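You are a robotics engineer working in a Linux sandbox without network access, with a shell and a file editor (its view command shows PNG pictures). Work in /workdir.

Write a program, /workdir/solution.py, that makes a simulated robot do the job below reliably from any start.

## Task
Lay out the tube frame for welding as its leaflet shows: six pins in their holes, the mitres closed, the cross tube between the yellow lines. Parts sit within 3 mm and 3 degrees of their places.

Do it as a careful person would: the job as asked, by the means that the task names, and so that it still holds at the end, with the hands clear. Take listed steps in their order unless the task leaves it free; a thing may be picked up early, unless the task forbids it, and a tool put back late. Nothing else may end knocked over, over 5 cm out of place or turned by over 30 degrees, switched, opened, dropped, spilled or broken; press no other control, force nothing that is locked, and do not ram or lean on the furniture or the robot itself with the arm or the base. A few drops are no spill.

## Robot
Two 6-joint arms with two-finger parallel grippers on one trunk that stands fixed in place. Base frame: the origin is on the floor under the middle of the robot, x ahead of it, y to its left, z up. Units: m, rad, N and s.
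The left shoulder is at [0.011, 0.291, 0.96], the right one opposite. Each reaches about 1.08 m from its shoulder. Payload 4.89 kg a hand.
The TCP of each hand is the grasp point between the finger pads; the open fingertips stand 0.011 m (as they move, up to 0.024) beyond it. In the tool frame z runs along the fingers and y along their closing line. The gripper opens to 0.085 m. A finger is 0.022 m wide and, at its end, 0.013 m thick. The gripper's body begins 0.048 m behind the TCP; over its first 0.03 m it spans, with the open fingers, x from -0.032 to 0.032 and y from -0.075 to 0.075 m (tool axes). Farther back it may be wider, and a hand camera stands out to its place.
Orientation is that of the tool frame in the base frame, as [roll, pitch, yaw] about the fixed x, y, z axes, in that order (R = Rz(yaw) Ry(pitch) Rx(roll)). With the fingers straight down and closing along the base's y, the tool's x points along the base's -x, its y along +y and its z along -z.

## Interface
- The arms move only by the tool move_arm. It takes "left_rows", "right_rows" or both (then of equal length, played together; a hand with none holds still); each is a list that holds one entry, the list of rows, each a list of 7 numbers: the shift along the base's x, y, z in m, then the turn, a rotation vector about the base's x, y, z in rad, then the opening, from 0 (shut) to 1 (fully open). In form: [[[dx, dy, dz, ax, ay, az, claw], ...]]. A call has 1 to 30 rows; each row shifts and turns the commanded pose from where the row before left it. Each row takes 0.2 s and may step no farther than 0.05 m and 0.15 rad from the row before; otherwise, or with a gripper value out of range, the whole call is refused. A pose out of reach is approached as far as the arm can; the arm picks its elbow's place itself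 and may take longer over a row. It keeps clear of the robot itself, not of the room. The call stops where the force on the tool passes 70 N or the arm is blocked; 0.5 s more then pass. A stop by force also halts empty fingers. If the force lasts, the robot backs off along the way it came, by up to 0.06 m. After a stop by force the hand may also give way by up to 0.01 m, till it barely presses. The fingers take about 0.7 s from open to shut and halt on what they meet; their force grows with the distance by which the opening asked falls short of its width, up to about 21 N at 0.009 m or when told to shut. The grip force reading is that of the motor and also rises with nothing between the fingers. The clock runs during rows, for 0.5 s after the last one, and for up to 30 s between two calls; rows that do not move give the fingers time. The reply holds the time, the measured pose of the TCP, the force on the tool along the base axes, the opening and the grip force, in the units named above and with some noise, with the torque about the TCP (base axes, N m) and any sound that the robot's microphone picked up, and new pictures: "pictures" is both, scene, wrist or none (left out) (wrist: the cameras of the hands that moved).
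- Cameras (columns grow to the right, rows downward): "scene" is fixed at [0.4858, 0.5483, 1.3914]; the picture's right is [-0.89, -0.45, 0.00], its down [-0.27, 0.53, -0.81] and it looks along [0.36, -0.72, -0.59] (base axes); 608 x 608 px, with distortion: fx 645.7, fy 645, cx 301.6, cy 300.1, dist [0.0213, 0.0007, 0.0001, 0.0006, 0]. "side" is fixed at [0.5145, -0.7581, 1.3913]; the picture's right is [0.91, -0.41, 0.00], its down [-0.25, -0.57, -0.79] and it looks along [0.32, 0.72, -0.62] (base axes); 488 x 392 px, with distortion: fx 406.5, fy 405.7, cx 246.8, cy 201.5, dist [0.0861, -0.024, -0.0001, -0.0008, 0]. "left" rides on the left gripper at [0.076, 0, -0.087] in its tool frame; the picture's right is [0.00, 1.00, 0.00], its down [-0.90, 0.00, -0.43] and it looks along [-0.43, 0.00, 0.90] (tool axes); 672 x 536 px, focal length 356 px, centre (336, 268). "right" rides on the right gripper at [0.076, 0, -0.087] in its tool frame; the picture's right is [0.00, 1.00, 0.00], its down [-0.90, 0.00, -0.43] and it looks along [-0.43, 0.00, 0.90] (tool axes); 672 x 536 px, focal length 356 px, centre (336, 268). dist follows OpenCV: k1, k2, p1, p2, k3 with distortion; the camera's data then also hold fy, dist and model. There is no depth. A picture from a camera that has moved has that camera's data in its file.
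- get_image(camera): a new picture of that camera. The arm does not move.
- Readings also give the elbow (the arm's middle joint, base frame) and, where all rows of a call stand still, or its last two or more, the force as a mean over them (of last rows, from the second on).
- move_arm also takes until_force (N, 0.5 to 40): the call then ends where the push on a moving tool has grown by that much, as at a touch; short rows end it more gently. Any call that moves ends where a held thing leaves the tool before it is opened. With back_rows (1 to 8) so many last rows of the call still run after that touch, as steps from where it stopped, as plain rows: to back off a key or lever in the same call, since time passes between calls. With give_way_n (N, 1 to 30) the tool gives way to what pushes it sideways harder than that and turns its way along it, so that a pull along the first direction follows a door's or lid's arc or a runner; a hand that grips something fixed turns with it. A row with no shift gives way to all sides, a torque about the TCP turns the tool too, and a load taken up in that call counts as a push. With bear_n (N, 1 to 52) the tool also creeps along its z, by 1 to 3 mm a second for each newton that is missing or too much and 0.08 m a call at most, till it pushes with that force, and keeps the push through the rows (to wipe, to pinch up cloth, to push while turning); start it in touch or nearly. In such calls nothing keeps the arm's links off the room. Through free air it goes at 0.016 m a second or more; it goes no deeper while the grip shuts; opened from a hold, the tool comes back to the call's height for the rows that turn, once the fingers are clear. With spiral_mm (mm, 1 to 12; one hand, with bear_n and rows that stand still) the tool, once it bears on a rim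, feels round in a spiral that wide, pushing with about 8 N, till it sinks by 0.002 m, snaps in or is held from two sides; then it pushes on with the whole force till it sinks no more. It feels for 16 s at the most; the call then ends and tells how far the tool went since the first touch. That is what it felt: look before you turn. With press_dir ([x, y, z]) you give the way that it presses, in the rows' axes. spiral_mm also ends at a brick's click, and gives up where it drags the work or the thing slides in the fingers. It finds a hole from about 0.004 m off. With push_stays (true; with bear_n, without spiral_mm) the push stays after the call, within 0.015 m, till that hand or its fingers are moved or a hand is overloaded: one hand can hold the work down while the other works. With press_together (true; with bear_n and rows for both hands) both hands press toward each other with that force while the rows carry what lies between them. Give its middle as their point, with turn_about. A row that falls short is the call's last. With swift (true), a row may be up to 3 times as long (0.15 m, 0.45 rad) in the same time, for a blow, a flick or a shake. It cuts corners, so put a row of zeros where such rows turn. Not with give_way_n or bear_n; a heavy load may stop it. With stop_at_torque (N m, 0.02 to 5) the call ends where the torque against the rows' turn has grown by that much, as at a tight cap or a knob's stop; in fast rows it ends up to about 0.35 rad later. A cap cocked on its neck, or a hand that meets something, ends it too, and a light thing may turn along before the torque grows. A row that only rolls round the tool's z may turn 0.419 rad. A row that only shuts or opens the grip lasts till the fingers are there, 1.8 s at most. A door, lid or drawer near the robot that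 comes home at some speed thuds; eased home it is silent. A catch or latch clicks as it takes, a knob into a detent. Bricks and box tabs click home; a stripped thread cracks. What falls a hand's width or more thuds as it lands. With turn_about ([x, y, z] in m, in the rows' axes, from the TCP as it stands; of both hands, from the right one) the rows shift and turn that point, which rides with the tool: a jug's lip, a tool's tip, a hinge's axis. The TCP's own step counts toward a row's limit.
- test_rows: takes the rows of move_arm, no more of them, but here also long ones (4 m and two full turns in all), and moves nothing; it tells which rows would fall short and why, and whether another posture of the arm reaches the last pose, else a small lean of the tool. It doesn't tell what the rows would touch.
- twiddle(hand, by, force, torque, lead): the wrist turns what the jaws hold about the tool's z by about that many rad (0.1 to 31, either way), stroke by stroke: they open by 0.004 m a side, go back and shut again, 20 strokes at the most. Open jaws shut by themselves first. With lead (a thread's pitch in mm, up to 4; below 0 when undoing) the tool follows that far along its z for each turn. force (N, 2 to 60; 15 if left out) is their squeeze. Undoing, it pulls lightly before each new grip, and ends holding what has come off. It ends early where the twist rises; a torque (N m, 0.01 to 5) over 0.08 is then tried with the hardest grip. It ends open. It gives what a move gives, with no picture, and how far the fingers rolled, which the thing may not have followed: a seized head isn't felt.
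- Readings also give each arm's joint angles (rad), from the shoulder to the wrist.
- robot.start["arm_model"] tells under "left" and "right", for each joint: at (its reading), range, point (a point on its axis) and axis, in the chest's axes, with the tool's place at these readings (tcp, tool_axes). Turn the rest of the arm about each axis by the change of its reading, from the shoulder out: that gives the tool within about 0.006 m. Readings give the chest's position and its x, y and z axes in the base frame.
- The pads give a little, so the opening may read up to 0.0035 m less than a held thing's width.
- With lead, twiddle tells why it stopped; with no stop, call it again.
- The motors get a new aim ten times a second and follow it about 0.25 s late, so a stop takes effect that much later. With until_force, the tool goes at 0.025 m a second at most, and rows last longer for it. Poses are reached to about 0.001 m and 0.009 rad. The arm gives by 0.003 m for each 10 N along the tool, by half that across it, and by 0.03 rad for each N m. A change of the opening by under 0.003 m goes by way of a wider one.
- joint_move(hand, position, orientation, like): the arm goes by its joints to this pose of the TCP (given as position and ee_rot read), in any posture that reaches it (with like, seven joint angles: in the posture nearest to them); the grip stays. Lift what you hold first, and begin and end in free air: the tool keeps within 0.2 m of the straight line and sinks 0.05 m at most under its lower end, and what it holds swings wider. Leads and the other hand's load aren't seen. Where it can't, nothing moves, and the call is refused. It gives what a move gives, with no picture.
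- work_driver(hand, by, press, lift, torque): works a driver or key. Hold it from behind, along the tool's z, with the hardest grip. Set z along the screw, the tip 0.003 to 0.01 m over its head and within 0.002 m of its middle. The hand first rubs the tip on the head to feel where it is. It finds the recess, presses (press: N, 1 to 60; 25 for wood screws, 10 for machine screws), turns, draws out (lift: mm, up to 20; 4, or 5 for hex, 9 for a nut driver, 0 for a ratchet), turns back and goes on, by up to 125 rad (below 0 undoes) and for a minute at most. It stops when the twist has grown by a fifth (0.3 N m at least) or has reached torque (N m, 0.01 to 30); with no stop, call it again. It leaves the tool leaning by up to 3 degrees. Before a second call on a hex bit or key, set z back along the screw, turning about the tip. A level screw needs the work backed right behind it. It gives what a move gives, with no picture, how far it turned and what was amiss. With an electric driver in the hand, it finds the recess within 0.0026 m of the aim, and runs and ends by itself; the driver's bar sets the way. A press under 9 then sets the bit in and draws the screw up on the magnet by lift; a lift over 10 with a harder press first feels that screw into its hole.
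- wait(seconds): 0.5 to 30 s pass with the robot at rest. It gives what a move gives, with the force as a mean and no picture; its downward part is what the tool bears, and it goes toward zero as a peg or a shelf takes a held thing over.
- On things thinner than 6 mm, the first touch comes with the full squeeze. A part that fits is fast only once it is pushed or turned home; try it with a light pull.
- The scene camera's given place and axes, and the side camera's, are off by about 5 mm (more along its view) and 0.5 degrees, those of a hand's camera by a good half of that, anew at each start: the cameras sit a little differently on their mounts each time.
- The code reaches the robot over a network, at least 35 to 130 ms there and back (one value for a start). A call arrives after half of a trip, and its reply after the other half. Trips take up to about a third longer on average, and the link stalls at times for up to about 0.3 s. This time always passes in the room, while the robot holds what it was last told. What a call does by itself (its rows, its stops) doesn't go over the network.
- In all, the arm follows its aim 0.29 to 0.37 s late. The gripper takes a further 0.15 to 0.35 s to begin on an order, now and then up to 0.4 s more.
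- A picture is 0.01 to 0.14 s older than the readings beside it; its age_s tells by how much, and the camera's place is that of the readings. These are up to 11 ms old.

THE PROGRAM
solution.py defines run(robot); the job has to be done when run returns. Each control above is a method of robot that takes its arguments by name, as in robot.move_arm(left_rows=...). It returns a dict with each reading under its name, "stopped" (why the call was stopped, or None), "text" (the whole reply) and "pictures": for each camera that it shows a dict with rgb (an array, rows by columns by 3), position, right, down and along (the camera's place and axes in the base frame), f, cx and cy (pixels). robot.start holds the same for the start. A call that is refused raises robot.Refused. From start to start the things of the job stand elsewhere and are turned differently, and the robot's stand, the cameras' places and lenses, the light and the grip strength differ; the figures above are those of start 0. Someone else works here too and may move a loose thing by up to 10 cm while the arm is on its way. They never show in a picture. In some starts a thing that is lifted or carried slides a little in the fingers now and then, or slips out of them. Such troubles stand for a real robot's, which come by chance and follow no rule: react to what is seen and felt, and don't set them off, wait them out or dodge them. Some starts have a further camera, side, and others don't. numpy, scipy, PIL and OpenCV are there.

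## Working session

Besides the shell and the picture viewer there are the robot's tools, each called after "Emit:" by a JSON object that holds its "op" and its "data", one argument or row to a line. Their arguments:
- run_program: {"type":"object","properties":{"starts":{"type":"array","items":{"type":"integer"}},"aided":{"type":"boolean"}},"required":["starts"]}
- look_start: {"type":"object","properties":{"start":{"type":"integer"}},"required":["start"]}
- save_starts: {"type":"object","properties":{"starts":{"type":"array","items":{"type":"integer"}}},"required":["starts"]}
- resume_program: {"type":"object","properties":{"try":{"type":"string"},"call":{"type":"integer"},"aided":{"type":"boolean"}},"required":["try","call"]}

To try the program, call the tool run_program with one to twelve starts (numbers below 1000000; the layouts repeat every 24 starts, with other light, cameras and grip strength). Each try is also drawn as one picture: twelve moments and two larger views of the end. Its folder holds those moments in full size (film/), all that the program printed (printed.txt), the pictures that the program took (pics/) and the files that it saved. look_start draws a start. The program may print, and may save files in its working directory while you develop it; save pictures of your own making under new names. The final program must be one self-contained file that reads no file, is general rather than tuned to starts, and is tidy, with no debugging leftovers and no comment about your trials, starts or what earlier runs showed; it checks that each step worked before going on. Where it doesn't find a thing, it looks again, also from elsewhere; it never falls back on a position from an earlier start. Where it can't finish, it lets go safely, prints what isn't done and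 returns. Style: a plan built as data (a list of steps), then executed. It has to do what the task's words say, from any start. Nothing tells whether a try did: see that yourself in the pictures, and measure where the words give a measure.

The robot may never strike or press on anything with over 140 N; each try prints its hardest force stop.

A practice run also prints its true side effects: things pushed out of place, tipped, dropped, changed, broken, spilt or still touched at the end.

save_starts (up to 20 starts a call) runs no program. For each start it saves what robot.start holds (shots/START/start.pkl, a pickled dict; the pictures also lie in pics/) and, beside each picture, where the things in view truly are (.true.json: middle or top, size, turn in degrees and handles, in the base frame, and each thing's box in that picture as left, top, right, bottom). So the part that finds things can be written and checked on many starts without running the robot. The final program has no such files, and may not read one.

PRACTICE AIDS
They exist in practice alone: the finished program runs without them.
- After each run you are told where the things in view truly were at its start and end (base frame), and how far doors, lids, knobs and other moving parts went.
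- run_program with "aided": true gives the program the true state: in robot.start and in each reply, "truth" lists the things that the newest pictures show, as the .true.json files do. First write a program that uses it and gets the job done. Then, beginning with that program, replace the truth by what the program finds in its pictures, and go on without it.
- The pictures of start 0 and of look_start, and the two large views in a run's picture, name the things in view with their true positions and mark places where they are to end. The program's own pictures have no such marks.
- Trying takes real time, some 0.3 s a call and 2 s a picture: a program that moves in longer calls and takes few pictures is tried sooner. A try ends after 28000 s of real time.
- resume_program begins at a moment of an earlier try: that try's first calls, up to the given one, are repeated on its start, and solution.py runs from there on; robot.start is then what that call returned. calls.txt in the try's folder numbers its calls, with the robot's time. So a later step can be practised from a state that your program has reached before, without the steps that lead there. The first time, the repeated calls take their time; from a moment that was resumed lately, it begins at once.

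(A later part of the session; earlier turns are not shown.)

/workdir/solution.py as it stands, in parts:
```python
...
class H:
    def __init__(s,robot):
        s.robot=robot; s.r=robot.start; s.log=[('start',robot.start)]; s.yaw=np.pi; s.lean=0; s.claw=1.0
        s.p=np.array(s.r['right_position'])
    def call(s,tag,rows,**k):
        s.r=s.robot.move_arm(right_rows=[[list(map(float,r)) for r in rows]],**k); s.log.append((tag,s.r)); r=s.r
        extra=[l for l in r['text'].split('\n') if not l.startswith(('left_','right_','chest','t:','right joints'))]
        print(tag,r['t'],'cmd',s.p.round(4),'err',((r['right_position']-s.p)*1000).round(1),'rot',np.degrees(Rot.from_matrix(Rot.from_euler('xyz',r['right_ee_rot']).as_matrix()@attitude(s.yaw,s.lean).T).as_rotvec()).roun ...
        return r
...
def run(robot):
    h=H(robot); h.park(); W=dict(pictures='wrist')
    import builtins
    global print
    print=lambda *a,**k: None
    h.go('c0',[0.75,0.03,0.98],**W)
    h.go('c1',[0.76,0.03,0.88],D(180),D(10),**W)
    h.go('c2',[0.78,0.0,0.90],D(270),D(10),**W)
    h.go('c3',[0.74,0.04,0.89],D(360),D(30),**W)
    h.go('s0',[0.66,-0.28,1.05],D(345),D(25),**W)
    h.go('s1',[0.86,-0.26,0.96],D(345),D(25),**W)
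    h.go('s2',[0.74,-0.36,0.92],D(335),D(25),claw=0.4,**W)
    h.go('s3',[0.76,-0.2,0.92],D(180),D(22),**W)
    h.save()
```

```bash
cd /workdir; mkdir -p src
cat > src/1_head.py <<'E'
"""Lay out the tube frame on the fixture plate with the right hand and its camera."""
import cv2
import numpy as np
from scipy import ndimage
from scipy.optimize import least_squares
from scipy.spatial.transform import Rotation

# The leaflet's steps, in its order: (kind of part, where it goes).
PLAN = [
    ("pin", "B5"), ("pin", "A4"), ("pin", "E5"), ("pin", "B1"), ("pin", "F2"), ("pin", "E1"),
    ("long", "row 5"), ("long", "row 1"), ("short", "column A"), ("short", "column F"),
    ("cross", "yellow lines"),
]

# Middle (x, y) and turn of each tube on the plate; its x runs from row 1 to 5, its y from F to A.
SLOTS = {
    "row 5": (0.0762, 0.0, 90), "row 1": (-0.0762, 0.0, -90),
    "column A": (0.0, 0.1008, 180), "column F": (0.0, -0.1008, 0),
    "yellow lines": (0.0, 0.0, 0),
}

# Sizes of the fixture and the parts.
PITCH, HOLE_RADIUS = 0.05, 0.008
PLATE_SIZE = np.array([0.26, 0.31, 0.042])
BLOCK_HEIGHT = 0.026
PIN_RADIUS, PIN_HEAD, PIN_SHANK = 0.013, 0.030, 0.022
TUBE_SIDE = 0.020
TUBE_LENGTH = {"long": 0.221, "short": 0.171, "cross": 0.131}
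HOLES = {column + str(row + 1): np.array([(row - 2) * PITCH, (2.5 - i) * PITCH, 0.0])
         for i, column in enumerate("ABCDEF") for row in range(5)}

JAW_SPAN = 0.085
UP = np.array([0.0, 0.0, 1.0])
DEG = np.pi / 180


# ---------------------------------------------------------------- geometry

def pose(place=(0, 0, 0), turn=(0, 0, 0)):
    """A 4 x 4 pose from a place and a rotation vector or matrix."""
    turn = np.asarray(turn, float)
    out = np.eye(4)
    out[:3, :3] = turn if turn.ndim == 2 else cv2.Rodrigues(turn)[0]
    out[:3, 3] = place
    return out


def inverse(frame):
    return pose(-frame[:3, :3].T @ frame[:3, 3], frame[:3, :3].T)


def apply(frame, points):
    return np.asarray(points) @ frame[:3, :3].T + frame[:3, 3]


def shifted(frame, shift):
    return pose(shift) @ frame


def turn_between(start, end):
    """The rotation vector, in base axes, that takes one pose's axes to another's."""
    return Rotation.from_matrix(end[:3, :3] @ start[:3, :3].T).as_rotvec()


def heading(vector):
    return np.arctan2(vector[1], vector[0])


def attitude(yaw, lean):
    """Tool axes with the camera on the side `yaw` and the fingers leaning toward that side."""
    side = np.array([np.cos(yaw), np.sin(yaw), 0.0])
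    x = side * np.cos(lean) + UP * np.sin(lean)
    z = side * np.sin(lean) - UP * np.cos(lean)
    return np.column_stack([x, np.cross(z, x), z])


def ring(count):
    angles = np.arange(count) * 2 * np.pi / count
    return np.column_stack([np.cos(angles), np.sin(angles), np.zeros(count)])


def gripper_boxes(opening):
    """The hand as boxes (low corner, high corner) in the tool frame."""
    half = opening / 2
    tip = 0.024 - 0.013 * (opening / JAW_SPAN) ** 2.5
    one_side = [
        ((-0.011, half, tip - 0.041), (0.011, half + 0.013, tip)),
        ((-0.014, half + 0.002, tip - 0.058), (0.014, half + 0.033, tip - 0.041)),
        ((-0.020, min(half, 0.010) + 0.3 * max(half - 0.010, 0), -0.070), (0.020, half + 0.016, tip - 0.036)),
        ((-0.015, 0.045, -0.095), (0.015, 0.075, tip - 0.059)),
    ]
    other_side = [((lo[0], -hi[1], lo[2]), (hi[0], -lo[1], hi[2])) for lo, hi in one_side]
    palm = ((-0.018, -0.030, -0.090), (0.018, 0.030, -0.048))
    return np.array(one_side + other_side + [palm])


def box_points(box, counts=(2, 2, 2)):
    axes = [np.linspace(lo, hi, n) for lo, hi, n in zip(box[0], box[1], counts)]
    return np.stack(np.meshgrid(*axes), -1).reshape(-1, 3)


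class Part:
    """A pin (origin on its top, z up its axis) or a tube (origin in its middle, x along it, long side at -y)."""

    def __init__(self, kind, frame, score=0.0):
        self.kind, self.frame, self.score = kind, frame, score

    @property
    def place(self):
        return self.frame[:3, 3]


E
cat > src/2_vision.py <<'E'
# ---------------------------------------------------------------- vision

class View:
    """A picture with its camera. `fix` corrects the camera's place, axes, focal length and centre."""

    def __init__(self, picture, fix=np.zeros(9), tool=None, opening=0.0):
        self.picture, self.tool, self.opening = picture, tool, opening
        self.rgb = picture["rgb"].astype(np.float32)
        axes = np.column_stack([picture["right"], picture["down"], picture["along"]])
        self.given = pose(picture["position"], Rotation.from_matrix(axes).as_matrix())
        self.correct(fix)
        self.open = np.ones(self.rgb.shape[:2], np.float32)
        if tool is not None:
            for box in gripper_boxes(opening):
                corners = self.pixels(apply(tool, box_points(box)))
                cv2.fillConvexPoly(self.open, cv2.convexHull(corners.round().astype(np.int32)), 0)
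        self.open = cv2.erode(self.open, np.ones((5, 5)), borderValue=0)
        self.tone = np.sqrt(self.rgb + 8)
        soft = cv2.GaussianBlur(self.tone, (0, 0), 1.0)
        self.slopes = [cv2.Sobel(soft, -1, dx, 1 - dx, scale=1 / 8) for dx in (1, 0)]

    def correct(self, fix):
        self.frame = self.given @ pose(fix[:3], fix[3:6])
        self.eye = self.frame[:3, 3]
        self.focal = self.picture["f"] * (1 + fix[6])
        self.centre = np.array([self.picture["cx"], self.picture["cy"]]) + fix[7:9]
        return self

    def pixels(self, points):
        local = (points - self.eye) @ self.frame[:3, :3]
        flat = local[..., :2] / np.maximum(local[..., 2:], 1e-3)
        if "dist" in self.picture:
            k1, k2 = self.picture["dist"][:2]
            r2 = np.minimum((flat ** 2).sum(-1, keepdims=True), 1.5)
            flat = flat * (1 + k1 * r2 + k2 * r2 ** 2)
        return flat * self.focal + self.centre

    def points(self, pixels, level):
        """Where the rays of these pixels meet the given height."""
        flat = (np.asarray(pixels, float) - self.centre) / self.focal
        rays = np.concatenate([flat, np.ones_like(flat[..., :1])], -1) @ self.frame[:3, :3].T
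        return self.eye + rays * (level - self.eye[2]) / np.minimum(rays[..., 2:], -0.05)

    @staticmethod
    def read(image, pixels, mode=cv2.INTER_LINEAR):
        grid = pixels.reshape(-1, pixels.shape[-2], 2).astype(np.float32)
        return cv2.remap(image, grid, None, mode).reshape(pixels.shape[:-1] + image.shape[2:])

    def colours(self, points):
        return self.read(self.rgb, self.pixels(points), cv2.INTER_CUBIC)

    def sees(self, points):
        return self.read(self.open, self.pixels(points)) > 0.99

    def across(self, points, tangents):
        """The pixels of edge points, and the edges' unit normals in the picture."""
        pixels = self.pixels(points)
        along = self.pixels(points + 1e-4 * tangents) - pixels
        along /= np.linalg.norm(along, axis=-1, keepdims=True) + 1e-12
        return pixels, along[..., ::-1] * [1, -1]

    def edge_strength(self, points, tangents):
        """From 0 to 1: how clearly an edge runs through each point along its tangent."""
        pixels, normals = self.across(points, tangents)
        gx, gy = (self.read(slope, pixels) for slope in self.slopes)
        step = np.linalg.norm(gx * normals[..., :1] + gy * normals[..., 1:], axis=-1)
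        askew = np.linalg.norm(gx * normals[..., 1:] - gy * normals[..., :1], axis=-1)
        step = np.maximum(step - askew, 0)
        return step / (step + 0.25)


def level_grid(low, high, level, step):
    xs, ys = np.arange(low[0], high[0], step), np.arange(low[1], high[1], step)
    return np.stack(np.broadcast_arrays(xs[:, None], ys[None, :], level), -1)


def is_brass(rgb):
    red, green, blue = np.moveaxis(rgb, -1, 0)
    return (red - blue > 0.42 * red + 6) & (red > 0.92 * green)


def is_green(rgb):
    return rgb[..., 1] > 1.09 * rgb[..., 0] + 3


def peak(values):
    """The place of each row's highest value, finer than a whole step, and that value."""
    rows = np.arange(len(values))
    index = values[:, 1:-1].argmax(1) + 1
    before, top, after = (values[rows, index + k] for k in (-1, 0, 1))
    shift = 0.5 * (before - after) / np.minimum(before - 2 * top + after, -1e-9)
    return index + np.clip(shift, -1, 1), np.where(top >= np.maximum(before, after), top, 0)


def fit_circle(view, frame, radius, reach, sign):
    """The circle near `frame`'s origin, in its plane, at which the red rises (sign 1) or falls outward.

    Gives its middle, its radius and the share of its rim that was found, or None."""
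    spokes, step = ring(36), 1e-4
    radii = radius + np.arange(-reach, reach, step)
    points = apply(frame, spokes[:, None] * radii[:, None])
    slope = sign * ndimage.gaussian_filter1d(view.colours(points)[..., 0], 3, axis=1, order=1)
    index, height = peak(slope)
    rim = spokes * (radii[0] + index * step)[:, None]
    rim = rim[(height > 0.25) & view.sees(apply(frame, rim)), :2]
    if len(rim) < 14:
        return None
    fit = least_squares(lambda x: np.linalg.norm(rim - x[:2], axis=1) - x[2], [0, 0, radius],
                        loss="cauchy", f_scale=2e-4, x_scale=1e-3)
    return apply(frame, [fit.x[0], fit.x[1], 0]), fit.x[2], (np.abs(fit.fun) < 4e-4).sum() / len(spokes)


def find_plate(view):
    """The plate's pose (origin in the middle of its top) from its grid of holes, or None."""
    step, holes = 0.002, np.array(list(HOLES.values()))
    best, best_score = None, 0.42
    for level in np.arange(0.72, 0.85, 0.01):
        grid = level_grid((0.4, -0.7), (1.2, 0.7), level, step)
        red = np.log(view.colours(grid)[..., 0].clip(0) + 12)
        around = cv2.morphologyEx(red, cv2.MORPH_CLOSE, np.ones((13, 13)))
        dark = cv2.GaussianBlur(np.minimum(around - red, 1.0), (0, 0), 1.5)
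        dark -= cv2.GaussianBlur(dark, (0, 0), 8)
        padded = np.pad(dark, 90)
        for yaw in np.arange(-45, 45, 2) * DEG:
            cells = (apply(pose(turn=UP * yaw), holes)[:, :2] / step).round().astype(int) + 90
            score = sum(padded[i:i + dark.shape[0], j:j + dark.shape[1]] for i, j in cells) / len(cells)
            if score.max() > best_score:
                best_score = score.max()
                best = pose(grid[np.unravel_index(score.argmax(), score.shape)], UP * yaw)
    return best


def hole_pixels(view, plate, reach):
    """The holes whose rims show clearly: their places on the plate and in the picture."""
    places, pixels = [], []
    for hole in HOLES.values():
        found = fit_circle(view, plate @ pose(hole), HOLE_RADIUS, reach, 1)
        if found and found[2] > 0.8 and abs(found[1] - HOLE_RADIUS) < 7e-4:
            places.append(hole)
            pixels.append(view.pixels(found[0]))
    return np.reshape(places, (-1, 3)), np.reshape(pixels, (-1, 2))


def calibrate(views, plate, fix):
    """Fit the plate's pose and the hand camera's correction to the holes in several views.

    Gives both, the number of holes used and the typical miss in pixels."""
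    spread = np.array([0.004] * 3 + [0.006] * 3 + [0.006, 1.5, 1.5])
    for reach in (0.006, 0.003, 0.0015):
        seen = [hole_pixels(view.correct(fix), plate, reach) for view in views]

        def misses(x):
            frame = pose(x[:3], UP * x[3])
            rows = [(view.correct(x[4:]).pixels(apply(frame, places)) - pixels).ravel()
                    for view, (places, pixels) in zip(views, seen)]
            return np.concatenate(rows + [0.4 * x[4:] / spread])

        fit = least_squares(misses, np.r_[plate[:3, 3], heading(plate[:, 0]), fix],
                            loss="soft_l1", f_scale=0.3, x_scale="jac")
        plate, fix = pose(fit.x[:3], UP * fit.x[3]), fit.x[4:]
    return plate, fix, sum(len(places) for places, _ in seen), np.median(np.abs(fit.fun))


def fit_pin(view, frame):
    """The pin whose top is near `frame`, or None."""
    for reach in (0.006, 0.003):
        found = fit_circle(view, frame, PIN_RADIUS - 0.001, reach, -1)
        if found is None:
            return None
        frame = pose(found[0], frame[:3, :3])
    rim = apply(frame, ring(24)[:, None] * np.array([0.010, 0.0115, 0.0125])[:, None])
    brass = is_brass(view.colours(rim)).any(1).mean()
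    if found[2] < 0.5 or brass < 0.4 or not 0.0108 < found[1] < 0.0137:
        return None
    pin = Part("pin", frame, found[2])
    pin.radius = found[1]
    return pin


def find_pins(view, level):
    """The upright pins with their tops at this height."""
    scale = view.focal / (view.eye[2] - level)
    brass = is_brass(cv2.GaussianBlur(view.rgb, (0, 0), 1)).astype(np.uint8)
    brass = ndimage.binary_fill_holes(cv2.morphologyEx(brass, cv2.MORPH_CLOSE, np.ones((7, 7))))
    bright = cv2.GaussianBlur(view.rgb[..., 0] * brass * view.open, (0, 0), 0.007 * scale)
    tops = (bright == ndimage.maximum_filter(bright, int(0.025 * scale))) & (bright > 50)
    pins = []
    for row, column in np.argwhere(tops):
        pin = fit_pin(view, pose(view.points([column, row], level)))
        if pin and all(np.linalg.norm(pin.place - other.place) > 0.02 for other in pins):
            pins.append(pin)
    return pins


def tube_outline(kind, spacing):
    """Points round a tube's top face, with their tangents and the number of their edge (0, 2: sides; 1, 3: ends)."""
    outer, half = TUBE_LENGTH[kind] / 2, TUBE_SIDE / 2
    inner = outer if kind == "cross" else outer - TUBE_SIDE
    corners = np.array([(-outer, -half, half), (outer, -half, half), (inner, half, half), (-inner, half, half)])
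    points, tangents, edges = [], [], []
    for edge, (start, end) in enumerate(zip(corners, np.roll(corners, -1, 0))):
        length = np.linalg.norm(end - start)
        steps = np.linspace(0.003, length - 0.003, max(int(length / spacing), 8))
        points.append(start + np.outer(steps / length, end - start))
        tangents.append(np.tile((end - start) / length, (len(steps), 1)))
        edges.append(np.full(len(steps), edge))
    return np.vstack(points), np.vstack(tangents), np.concatenate(edges)


def tube_edges(view, kind, frame, shifts):
    """For each shift of the tube: how clearly each of its four edges shows (nan if hidden), and how far its top is steel."""
    points, tangents, edges = tube_outline(kind, 0.010)
    top = apply(frame, points) + shifts[:, None]
    tangents = tangents @ frame[:3, :3].T
    strength = view.edge_strength(top, tangents)
    facing = (np.cross(tangents, frame[:3, 2]) * (view.eye - top)).sum(-1) > 0
    foot = view.edge_strength(top - TUBE_SIDE * frame[:3, 2], tangents)
    strength = np.where(facing, 0.65 * np.maximum(strength, foot) + 0.35 * np.minimum(strength, foot), strength)
    seen = view.sees(top)
    scores = []
    for edge in range(4):
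        mine = seen & (edges == edge)
        count = mine.sum(1)
        scores.append(np.where(count >= 4, (strength * mine).sum(1) / np.maximum(count, 1), np.nan))
    middle = apply(frame, points[edges == 2] * [1, 0, 1]) + shifts[:, None]
    colour, seen = view.colours(middle), view.sees(middle)
    steel = ~is_green(colour) & ~is_brass(colour) & (colour.max(-1) > 45)
    steel = steel * (1 - view.edge_strength(middle, frame[:3, 0]) ** 2)
    return np.column_stack(scores), (steel * seen).sum(1) / np.maximum(seen.sum(1), 1)


def tube_score(view, kind, frame, shifts=np.zeros((1, 3)), ends=2):
    """From 0 to 1: how well a tube at each shift matches, of which so many ends must be in sight."""
    edges, steel = tube_edges(view, kind, frame, shifts)
    enough = np.isfinite(edges[:, [0, 2]]).all(1) & (np.isfinite(edges[:, [1, 3]]).sum(1) >= ends)
    edges[~enough] = 0
    return steel * (np.nanmean(edges, 1) + np.nanmin(edges, 1)) / 2


def fit_tube(views, tube, free=(0, 1, 5), reaches=(4, 2.5, 1.5)):
    """Fit the top face's edges. `free` lists which of the shifts (0-2) and turns (3-5) in the tube's axes may change."""
    points, tangents, edges = tube_outline(tube.kind, 0.004)
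    frame, free = tube.frame, list(free)

    def moved(x):
        change = np.zeros(6)
        change[free] = x
        return frame @ pose(change[:3], change[3:])

    for reach in reaches:
        steps, found = np.arange(-reach - 1, reach + 1.01, 0.25), []
        for view in views:
            pixels, normals = view.across(apply(frame, points), tangents @ frame[:3, :3].T)
            profile = view.read(view.rgb, pixels[:, None] + steps[:, None] * normals[:, None], cv2.INTER_CUBIC)
            slope = np.linalg.norm(ndimage.gaussian_filter1d(profile, 2.5, axis=1, order=1), axis=-1)
            index, height = peak(slope * np.exp(-0.5 * (steps / (1.5 * reach)) ** 2))
            good = (height > 0.6) & view.sees(apply(frame, points))
            edge = pixels + (steps[0] + 0.25 * index)[:, None] * normals
            found.append((view, good, edge[good], normals[good]))

        def misses(x):
            there = apply(moved(x), points)
            rows = [((view.pixels(there[good]) - edge) * normals).sum(1) * np.where(edges[good] % 2, 1.5, 1)
                    for view, good, edge, normals in found]
            return np.concatenate(rows + [x * 20])

        fit = least_squares(misses, np.zeros(len(free)), loss="cauchy", f_scale=reach / 3, x_scale=1e-3)
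        frame = moved(fit.x)
    return Part(tube.kind, frame, np.mean([tube_score(view, tube.kind, frame, ends=1)[0] for view in views]))


def overlap(one, other):
    """Whether two tubes would take up the same room."""
    steps = np.linspace(-0.4, 0.4, 17)[:, None] * [TUBE_LENGTH[one.kind], 0, 0]
    local = np.abs(apply(inverse(other.frame) @ one.frame, steps))
    return (local < [TUBE_LENGTH[other.kind] / 2, 0.016, 0.05]).all(1).mean() > 0.35


def find_tubes(view, levels):
    """The tubes in full sight that lie flat with their tops at one of these heights."""
    detector = cv2.createLineSegmentDetector()
    lines = [detector.detect(image.clip(0, 255).astype(np.uint8))[0]
             for image in (view.rgb[..., 0], 128 + 3 * (view.rgb[..., 0] - view.rgb[..., 1]))]
    lines = np.vstack([found.reshape(-1, 2, 2) for found in lines if found is not None] or [np.zeros((0, 2, 2))])
    slides, guesses = np.arange(-0.10, 0.10, 0.0015)[:, None], []
    for level in levels:
        for start, end in view.points(lines, level):
            length = np.linalg.norm(end - start)
            if not 0.04 < length < 0.24:
                continue
            along = (end - start) / length
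            for side in np.cross(UP, along) * np.array([[1], [-1]]):
                middle = (start + end) / 2 + side * TUBE_SIDE / 2
                colour = view.colours(middle + np.outer([-0.01, 0, 0.01], along))
                if is_green(colour).any() or colour.max(-1).min() < 45:
                    continue
                for kind, flip in (("long", 0), ("long", 1), ("short", 0), ("short", 1), ("cross", 0)):
                    frame = pose(middle - UP * TUBE_SIDE / 2, UP * (heading(along) + flip * np.pi))
                    score = tube_score(view, kind, frame, slides * along)
                    if score.max() > 0.35:
                        guesses.append(Part(kind, shifted(frame, slides[score.argmax()] * along), score.max()))
    fitted = [fit_tube([view], guess) for guess in sorted(guesses, key=lambda tube: -tube.score)[:30]]
    tubes = []
    for tube in sorted(fitted, key=lambda tube: -tube.score):
        if tube.score > 0.5 and not any(overlap(tube, other) for other in tubes):
            tubes.append(tube)
    return tubes


E
cat > dev/lib.py <<'E'
import glob,pickle,time,sys
for f in sorted(glob.glob('/workdir/src/*.py')): exec(compile(open(f).read(),f,'exec'))
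np.set_printoptions(suppress=True,linewidth=170,precision=4)
def rview(r,fix):
    return View(r['pictures']['right'],fix,pose(r['right_position'],Rotation.from_euler('xyz',r['right_ee_rot']).as_matrix()),r['right_opening'])
def draw(view,parts,im=None):
    im=view.rgb[:,:,::-1].astype('u1').copy() if im is None else im
    for t in parts:
        pts=ring(40)*0.013 if t.kind=='pin' else tube_outline(t.kind,0.004)[0]
        for u in view.pixels(apply(t.frame,pts)): cv2.circle(im,(int(round(u[0])),int(round(u[1]))),0,(0,0,255),-1)
        u=view.pixels(t.place); cv2.putText(im,f'{t.kind} {t.score:.2f}',(int(u[0]),int(u[1])),0,0.4,(255,0,255))
    return im
def mont(ims,cols,out='/workdir/dev/a.png',scale=1):
    ims=list(ims)
    while len(ims)%cols: ims.append(ims[0]*0)
    M=np.vstack([np.hstack(ims[k:k+cols]) for k in range(0,len(ims),cols)])
    cv2.imwrite(out,cv2.resize(M,None,fx=scale,fy=scale,interpolation=cv2.INTER_AREA if scale<=1 else cv2.INTER_CUBIC))
KIND={'long mitred tube':'long','short mitred tube':'short','cross tube':'cross','locating pin':'pin'}
E
cat > dev/t2.py <<'E'
from lib import *
cal={}
for f in sorted(glob.glob('runs/007_start*/log.pkl')):
    log=dict(pickle.load(open(f,'rb'))); t0=time.time()
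    pl0=[find_plate(View(log['start']['pictures'][c])) for c in ('left','scene')]
    t1=time.time()
    p=find_plate(rview(log['c0'],np.zeros(9)))
    vs=[rview(log[t],np.zeros(9)) for t in ('c0','c1','c2','c3','s0','s1')]
    pl,fix,n,miss=calibrate(vs,p,np.zeros(9)); cal[f]=(pl,fix)
    print(f[9:16],[None if q is None else (q[:3,3]).round(3) for q in pl0+[p]],pl[:3,3],round(heading(pl[:,0]),4),n,round(miss,3),round(t1-t0,1),round(time.time()-t1,1))
pickle.dump(cal,open('dev/cal007.pkl','wb'))
E
python3 dev/t2.py
```

```text
start1/ [array([ 0.784, -0.01 ,  0.79 ]), array([ 0.786, -0.008,  0.78 ]), array([ 0.784, -0.014,  0.79 ])] [ 0.7861 -0.014   0.7823] 0.0005 111 0.069 10.2 9.2
start11 [array([0.778, 0.036, 0.79 ]), array([0.79, 0.04, 0.79]), array([0.782, 0.032, 0.78 ])] [0.7863 0.0338 0.7829] -0.0015 113 0.095 12.5 7.5
start12 [array([ 0.78 , -0.016,  0.78 ]), array([ 0.81 , -0.032,  0.79 ]), array([ 0.786, -0.016,  0.78 ])] [ 0.7851 -0.015   0.7825] -0.0003 115 0.073 7.5 8.1
start13 [array([0.78 , 0.082, 0.78 ]), array([0.78, 0.08, 0.78]), array([0.782, 0.084, 0.79 ])] [0.7861 0.0855 0.7831] -0.0011 97 0.098 11.4 10.3
start15 [array([0.786, 0.084, 0.78 ]), array([0.798, 0.084, 0.77 ]), array([0.786, 0.088, 0.78 ])] [0.7857 0.084  0.7823] -0.0008 98 0.068 12.1 9.2
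start17 [array([0.79 , 0.086, 0.78 ]), array([0.836, 0.092, 0.78 ]), array([0.778, 0.086, 0.79 ])] [0.7856 0.0856 0.7818] -0.0025 98 0.062 10.9 8.7
start2/ [array([0.782, 0.088, 0.79 ]), array([0.784, 0.09 , 0.78 ]), array([0.784, 0.084, 0.79 ])] [0.7865 0.0856 0.7822] 0.002 94 0.077 10.0 7.8
start21 [array([0.788, 0.082, 0.78 ]), array([0.796, 0.094, 0.78 ]), array([0.788, 0.082, 0.78 ])] [0.7861 0.0855 0.7832] -0.0002 97 0.065 10.4 8.7
start4/ [array([0.782, 0.084, 0.78 ]), array([0.784, 0.094, 0.78 ]), array([0.786, 0.084, 0.78 ])] [0.7862 0.0852 0.782 ] -0.0008 100 0.084 10.0 9.3
start6/ [array([0.788, 0.082, 0.78 ]), array([0.786, 0.074, 0.78 ]), array([0.79 , 0.084, 0.78 ])] [0.7859 0.0856 0.7818] -0.0001 99 0.047 12.3 8.4
start8/ [array([0.79, 0.09, 0.78]), array([0.802, 0.084, 0.79 ]), array([0.788, 0.088, 0.78 ])] [0.7861 0.0842 0.7825] 0.0002 100 0.086 11.1 8.7
start9/ [array([0.786, 0.09 , 0.78 ]), array([0.79 , 0.074, 0.79 ]), array([0.782, 0.084, 0.78 ])] [0.7857 0.0845 0.7824] 0.0029 99 0.068 10.9 11.5
```

```bash
cd /workdir; cat > dev/t3.py <<'E'
from lib import *
cal=pickle.load(open('dev/cal007.pkl','rb')); ims=[]
for f in sorted(cal):
    log=dict(pickle.load(open(f,'rb'))); pl,fix=cal[f]; bench=pl[2,3]-0.042
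    truth=[t for r in log.values() for t in r.get('truth',[]) if t['name'] in KIND]
    for tag in sys.argv[1].split(','):
        v=rview(log[tag],fix); t0=time.time()
        parts=find_pins(v,bench+0.056)+find_tubes(v,[bench+0.02]); out=[]
        for p in parts:
            c=[t for t in truth if KIND[t['name']]==p.kind]
            t=min(c,key=lambda t:np.linalg.norm(np.array(t['centre'][:2])-p.place[:2]))
            e=np.linalg.norm(np.array(t['centre'][:2])-p.place[:2])*1000
            a=(np.degrees(heading(p.frame[:,0]))-t['yaw']+90)%(180 if p.kind=='cross' else 360)-90
            out.append(f"{p.kind[0]}{e:.1f}"+(f"/{a:.0f}" if p.kind!='pin' else f"/{p.radius*1000:.1f}")+f"({p.score:.2f})"[0:5].replace('(0','(')+')')
        print(f[14:16],tag,f'{time.time()-t0:.1f}s',' '.join(out)); ims.append(draw(v,parts))
mont(ims[:6],3)
E
python3 dev/t3.py s0,s1,s3
```

```text
1/ s0 5.4s p2.2/11.8(.53) p1.8/11.9(.64) p1.3/11.7(.81) p1.1/11.6(.89) s1.5/-0(.86) l0.9/0(.83) s1.2/0(.82) c0.9/-0(.80) l1.4/-0(.75)
1/ s1 11.4s p1.3/11.9(.94) p2.1/11.9(.97) p1.8/11.7(1.00) c255.0/87(.53)
1/ s3 5.5s l1.3/0(.86) c1.4/0(.79) s2.0/-0(.78) s1.9/0(.77)
11 s0 4.6s p2.1/11.6(.75) p2.1/11.7(.81) p2.0/11.7(.69) p2.4/11.6(.64) p2.6/11.3(.72) c1.6/-0(.90) s1.5/-0(.89) s1.1/-0(.85) l1.9/-0(.78) l1.3/0(.76)
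11 s1 7.4s p1.5/11.7(.97) p1.2/11.6(.94) p1.1/11.6(1.00) p1.6/11.5(.97) p2.1/11.5(.89) p1.6/11.3(.81)
11 s3 2.9s l0.8/0(.85) s0.5/-0(.85)
12 s0 4.4s p2.0/11.7(.72) p2.3/11.5(.72) p2.3/11.7(.64) p2.2/11.9(.53) p2.6/11.6(.64) p2.6/12.2(.56) l1.6/-0(.89) s1.5/-0(.88) c1.0/0(.86) s2.3/0(.84) l1.8/0(.79)
12 s1 6.8s p1.2/11.6(1.00) p1.8/11.6(1.00) p1.8/11.4(.81) p1.5/12.3(.69)
12 s3 2.2s s1.2/0(.82) s1.9/0(.78) c0.8/0(.77)
13 s0 4.6s p1.7/11.4(.64) p1.7/11.3(.72) p1.0/11.3(.78) p1.1/11.3(.69) p1.2/12.2(.67) c1.2/0(.91) s0.7/-0(.90) s0.4/-0(.89) l1.8/-0(.84) l0.6/-1(.82)
13 s1 8.3s p1.0/11.5(1.00) p1.0/11.4(1.00) p1.0/11.4(.92) p0.6/11.2(.86) p1.0/12.1(.58) c269.3/-83(.52)
13 s3 3.2s s0.4/-0(.88) s0.5/0(.87)
15 s0 5.6s p2.9/11.6(.94) p2.5/11.6(.78) p2.1/11.4(.86) p2.2/11.5(.67) p2.3/11.5(.61) p3.7/11.5(.50) s1.6/0(.87) s90.5/200(.82) s1.7/0(.81) l1.6/-0(.79) c2.3/0(.77)
15 s1 4.3s p2.1/11.6(1.00) p1.9/11.6(1.00) p1.7/11.3(.83) p2.5/11.5(.67) c1.8/0(.86)
15 s3 2.5s s0.8/0(.87) l1.0/-0(.77)
17 s0 3.6s p1.1/11.3(.78) p1.2/11.2(.78) p1.5/11.4(.69) c1.0/0(.90) s0.8/0(.90) s0.9/0(.87) l1.2/-0(.84)
17 s1 6.2s p1.6/11.5(1.00) p1.6/11.4(1.00) p0.7/11.3(.94) p0.4/12.2(.67) c1.2/0(.88)
17 s3 3.4s s1.0/0(.85)
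2/ s0 4.3s p0.4/11.8(.58) p0.7/11.7(.72) p0.4/11.4(.72) p0.7/11.4(.67) p0.9/11.9(.67) c1.4/1(.90) s1.6/-0(.87) s0.7/1(.87) l1.6/0(.80) l1.3/1(.79)
2/ s1 6.8s p1.2/11.6(.94) p0.9/11.7(1.00) p0.7/11.6(1.00) p0.5/11.4(.75) c1.3/1(.78)
2/ s3 2.7s s1.2/-0(.86) s0.2/1(.83) l1.2/1(.79) l0.9/-0(.77)
21 s0 4.6s p0.4/11.4(.72) p0.5/11.3(.72) p0.8/11.3(.69) p2.0/12.0(.58) c0.3/0(.91) s0.4/-0(.88) s0.3/-0(.88) l0.7/1(.80)
21 s1 6.2s p0.8/11.6(1.00) p0.8/11.6(1.00) p0.6/11.6(.94) p0.4/11.5(.86) p0.4/11.3(.78) p1.4/12.2(.75) s0.5/-0(.80)
21 s3 2.7s s0.7/-0(.82) s0.9/-0(.81) c1.2/0(.80) l0.6/1(.78)
4/ s0 5.7s p1.7/11.9(.67) p1.5/11.9(.61) p0.5/11.4(.64) p2.0/12.0(.61) c0.5/0(.90) s0.6/0(.87) s0.9/0(.87) l1.3/0(.85) l0.8/-0(.79)
4/ s1 4.5s p0.4/11.6(.92) p1.0/11.6(1.00) p0.9/11.6(1.00) p0.8/11.3(.75)
4/ s3 3.7s s0.6/0(.87) c0.3/0(.84) l1.2/0(.79)
6/ s0 4.6s p1.8/11.7(.67) p0.9/11.8(.61) p1.5/11.9(.53) p0.3/11.4(.69) p1.2/12.3(.56) c0.2/0(.90) s0.3/-0(.89) s0.6/0(.85) l0.0/1(.80) l0.4/0(.78)
6/ s1 4.8s p1.2/11.6(1.00) p0.5/11.6(.86) p0.7/11.5(.86) p0.1/11.3(.78) p0.9/12.4(.61) p1.4/11.9(.58) c0.5/0(.80)
6/ s3 2.5s s0.9/0(.88) l0.7/0(.78)
8/ s0 6.7s p1.7/11.5(.53) p0.8/11.4(.78) p1.4/11.3(.78) p1.3/11.8(.61) p1.5/11.3(.69) p2.5/11.9(.56) l0.3/-0(.85) s0.6/-0(.85) l0.4/0(.85) s1.0/0(.84) c0.6/0(.77)
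8/ s1 11.1s p0.7/11.5(1.00) p0.1/11.5(1.00) p2.1/12.1(.64) c1.2/0(.77)
8/ s3 3.5s c1.3/0(.82) l0.8/0(.78)
9/ s0 4.5s p0.8/11.7(.81) p1.2/11.8(.78) p0.7/11.5(.78) p0.3/11.4(.72) p0.9/11.5(.67) p1.7/11.5(.75) c1.1/0(.90) s0.3/0(.89) s0.8/1(.87) l1.1/0(.76)
9/ s1 6.4s p0.6/11.7(1.00) p1.0/11.7(1.00) p0.6/11.4(.78) p1.4/12.2(.61)
9/ s3 3.6s s0.7/1(.86) l0.6/-0(.78)
```

```bash
cd /workdir; ls; ls dev src runs; cat src/1_head.py
```

```text
dev
pics
runs
shots
solution.py
src
start0
dev:
a.png
b.png
cal.py
cal007.pkl
expbase.py
kin.py
lib.py
m0.png
m1.png
m2.png
mont.py
show.py
t1.py
t2.py
t3.py

runs:
002_start1
004_start0
005_start0
006_start0
007_start1
007_start11
007_start12
007_start13
007_start15
007_start17
007_start2
007_start21
007_start4
007_start6
007_start8
007_start9

src:
1_head.py
2_vision.py
"""Lay out the tube frame on the fixture plate with the right hand and its camera."""
import cv2
import numpy as np
from scipy import ndimage
from scipy.optimize import least_squares
from scipy.spatial.transform import Rotation

# The leaflet's steps, in its order: (kind of part, where it goes).
PLAN = [
    ("pin", "B5"), ("pin", "A4"), ("pin", "E5"), ("pin", "B1"), ("pin", "F2"), ("pin", "E1"),
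    ("long", "row 5"), ("long", "row 1"), ("short", "column A"), ("short", "column F"),
    ("cross", "yellow lines"),
]

# Middle (x, y) and turn of each tube on the plate; its x runs from row 1 to 5, its y from F to A.
SLOTS = {
    "row 5": (0.0762, 0.0, 90), "row 1": (-0.0762, 0.0, -90),
    "column A": (0.0, 0.1008, 180), "column F": (0.0, -0.1008, 0),
    "yellow lines": (0.0, 0.0, 0),
}

# Sizes of the fixture and the parts.
PITCH, HOLE_RADIUS = 0.05, 0.008
PLATE_SIZE = np.array([0.26, 0.31, 0.042])
BLOCK_HEIGHT = 0.026
PIN_RADIUS, PIN_HEAD, PIN_SHANK = 0.013, 0.030, 0.022
TUBE_SIDE = 0.020
TUBE_LENGTH = {"long": 0.221, "short": 0.171, "cross": 0.131}
HOLES = {column + str(row + 1): np.array([(row - 2) * PITCH, (2.5 - i) * PITCH, 0.0])
         for i, column in enumerate("ABCDEF") for row in range(5)}

JAW_SPAN = 0.085
UP = np.array([0.0, 0.0, 1.0])
DEG = np.pi / 180


# ---------------------------------------------------------------- geometry

def pose(place=(0, 0, 0), turn=(0, 0, 0)):
    """A 4 x 4 pose from a place and a rotation vector or matrix."""
    turn = np.asarray(turn, float)
    out = np.eye(4)
    out[:3, :3] = turn if turn.ndim == 2 else cv2.Rodrigues(turn)[0]
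    out[:3, 3] = place
    return out


def inverse(frame):
    return pose(-frame[:3, :3].T @ frame[:3, 3], frame[:3, :3].T)


def apply(frame, points):
    return np.asarray(points) @ frame[:3, :3].T + frame[:3, 3]


def shifted(frame, shift):
    return pose(shift) @ frame


def turn_between(start, end):
    """The rotation vector, in base axes, that takes one pose's axes to another's."""
    return Rotation.from_matrix(end[:3, :3] @ start[:3, :3].T).as_rotvec()


def heading(vector):
    return np.arctan2(vector[1], vector[0])


def attitude(yaw, lean):
    """Tool axes with the camera on the side `yaw` and the fingers leaning toward that side."""
    side = np.array([np.cos(yaw), np.sin(yaw), 0.0])
    x = side * np.cos(lean) + UP * np.sin(lean)
    z = side * np.sin(lean) - UP * np.cos(lean)
    return np.column_stack([x, np.cross(z, x), z])


def ring(count):
    angles = np.arange(count) * 2 * np.pi / count
    return np.column_stack([np.cos(angles), np.sin(angles), np.zeros(count)])


def gripper_boxes(opening):
    """The hand as boxes (low corner, high corner) in the tool frame."""
    half = opening / 2
    tip = 0.024 - 0.013 * (opening / JAW_SPAN) ** 2.5
    one_side = [
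        ((-0.011, half, tip - 0.041), (0.011, half + 0.013, tip)),
        ((-0.014, half + 0.002, tip - 0.058), (0.014, half + 0.033, tip - 0.041)),
        ((-0.020, min(half, 0.010) + 0.3 * max(half - 0.010, 0), -0.070), (0.020, half + 0.016, tip - 0.036)),
        ((-0.015, 0.045, -0.095), (0.015, 0.075, tip - 0.059)),
    ]
    other_side = [((lo[0], -hi[1], lo[2]), (hi[0], -lo[1], hi[2])) for lo, hi in one_side]
    palm = ((-0.018, -0.030, -0.090), (0.018, 0.030, -0.048))
    return np.array(one_side + other_side + [palm])


def box_points(box, counts=(2, 2, 2)):
    axes = [np.linspace(lo, hi, n) for lo, hi, n in zip(box[0], box[1], counts)]
    return np.stack(np.meshgrid(*axes), -1).reshape(-1, 3)


class Part:
    """A pin (origin on its top, z up its axis) or a tube (origin in its middle, x along it, long side at -y)."""

    def __init__(self, kind, frame, score=0.0):
        self.kind, self.frame, self.score = kind, frame, score

    @property
    def place(self):
        return self.frame[:3, 3]
```

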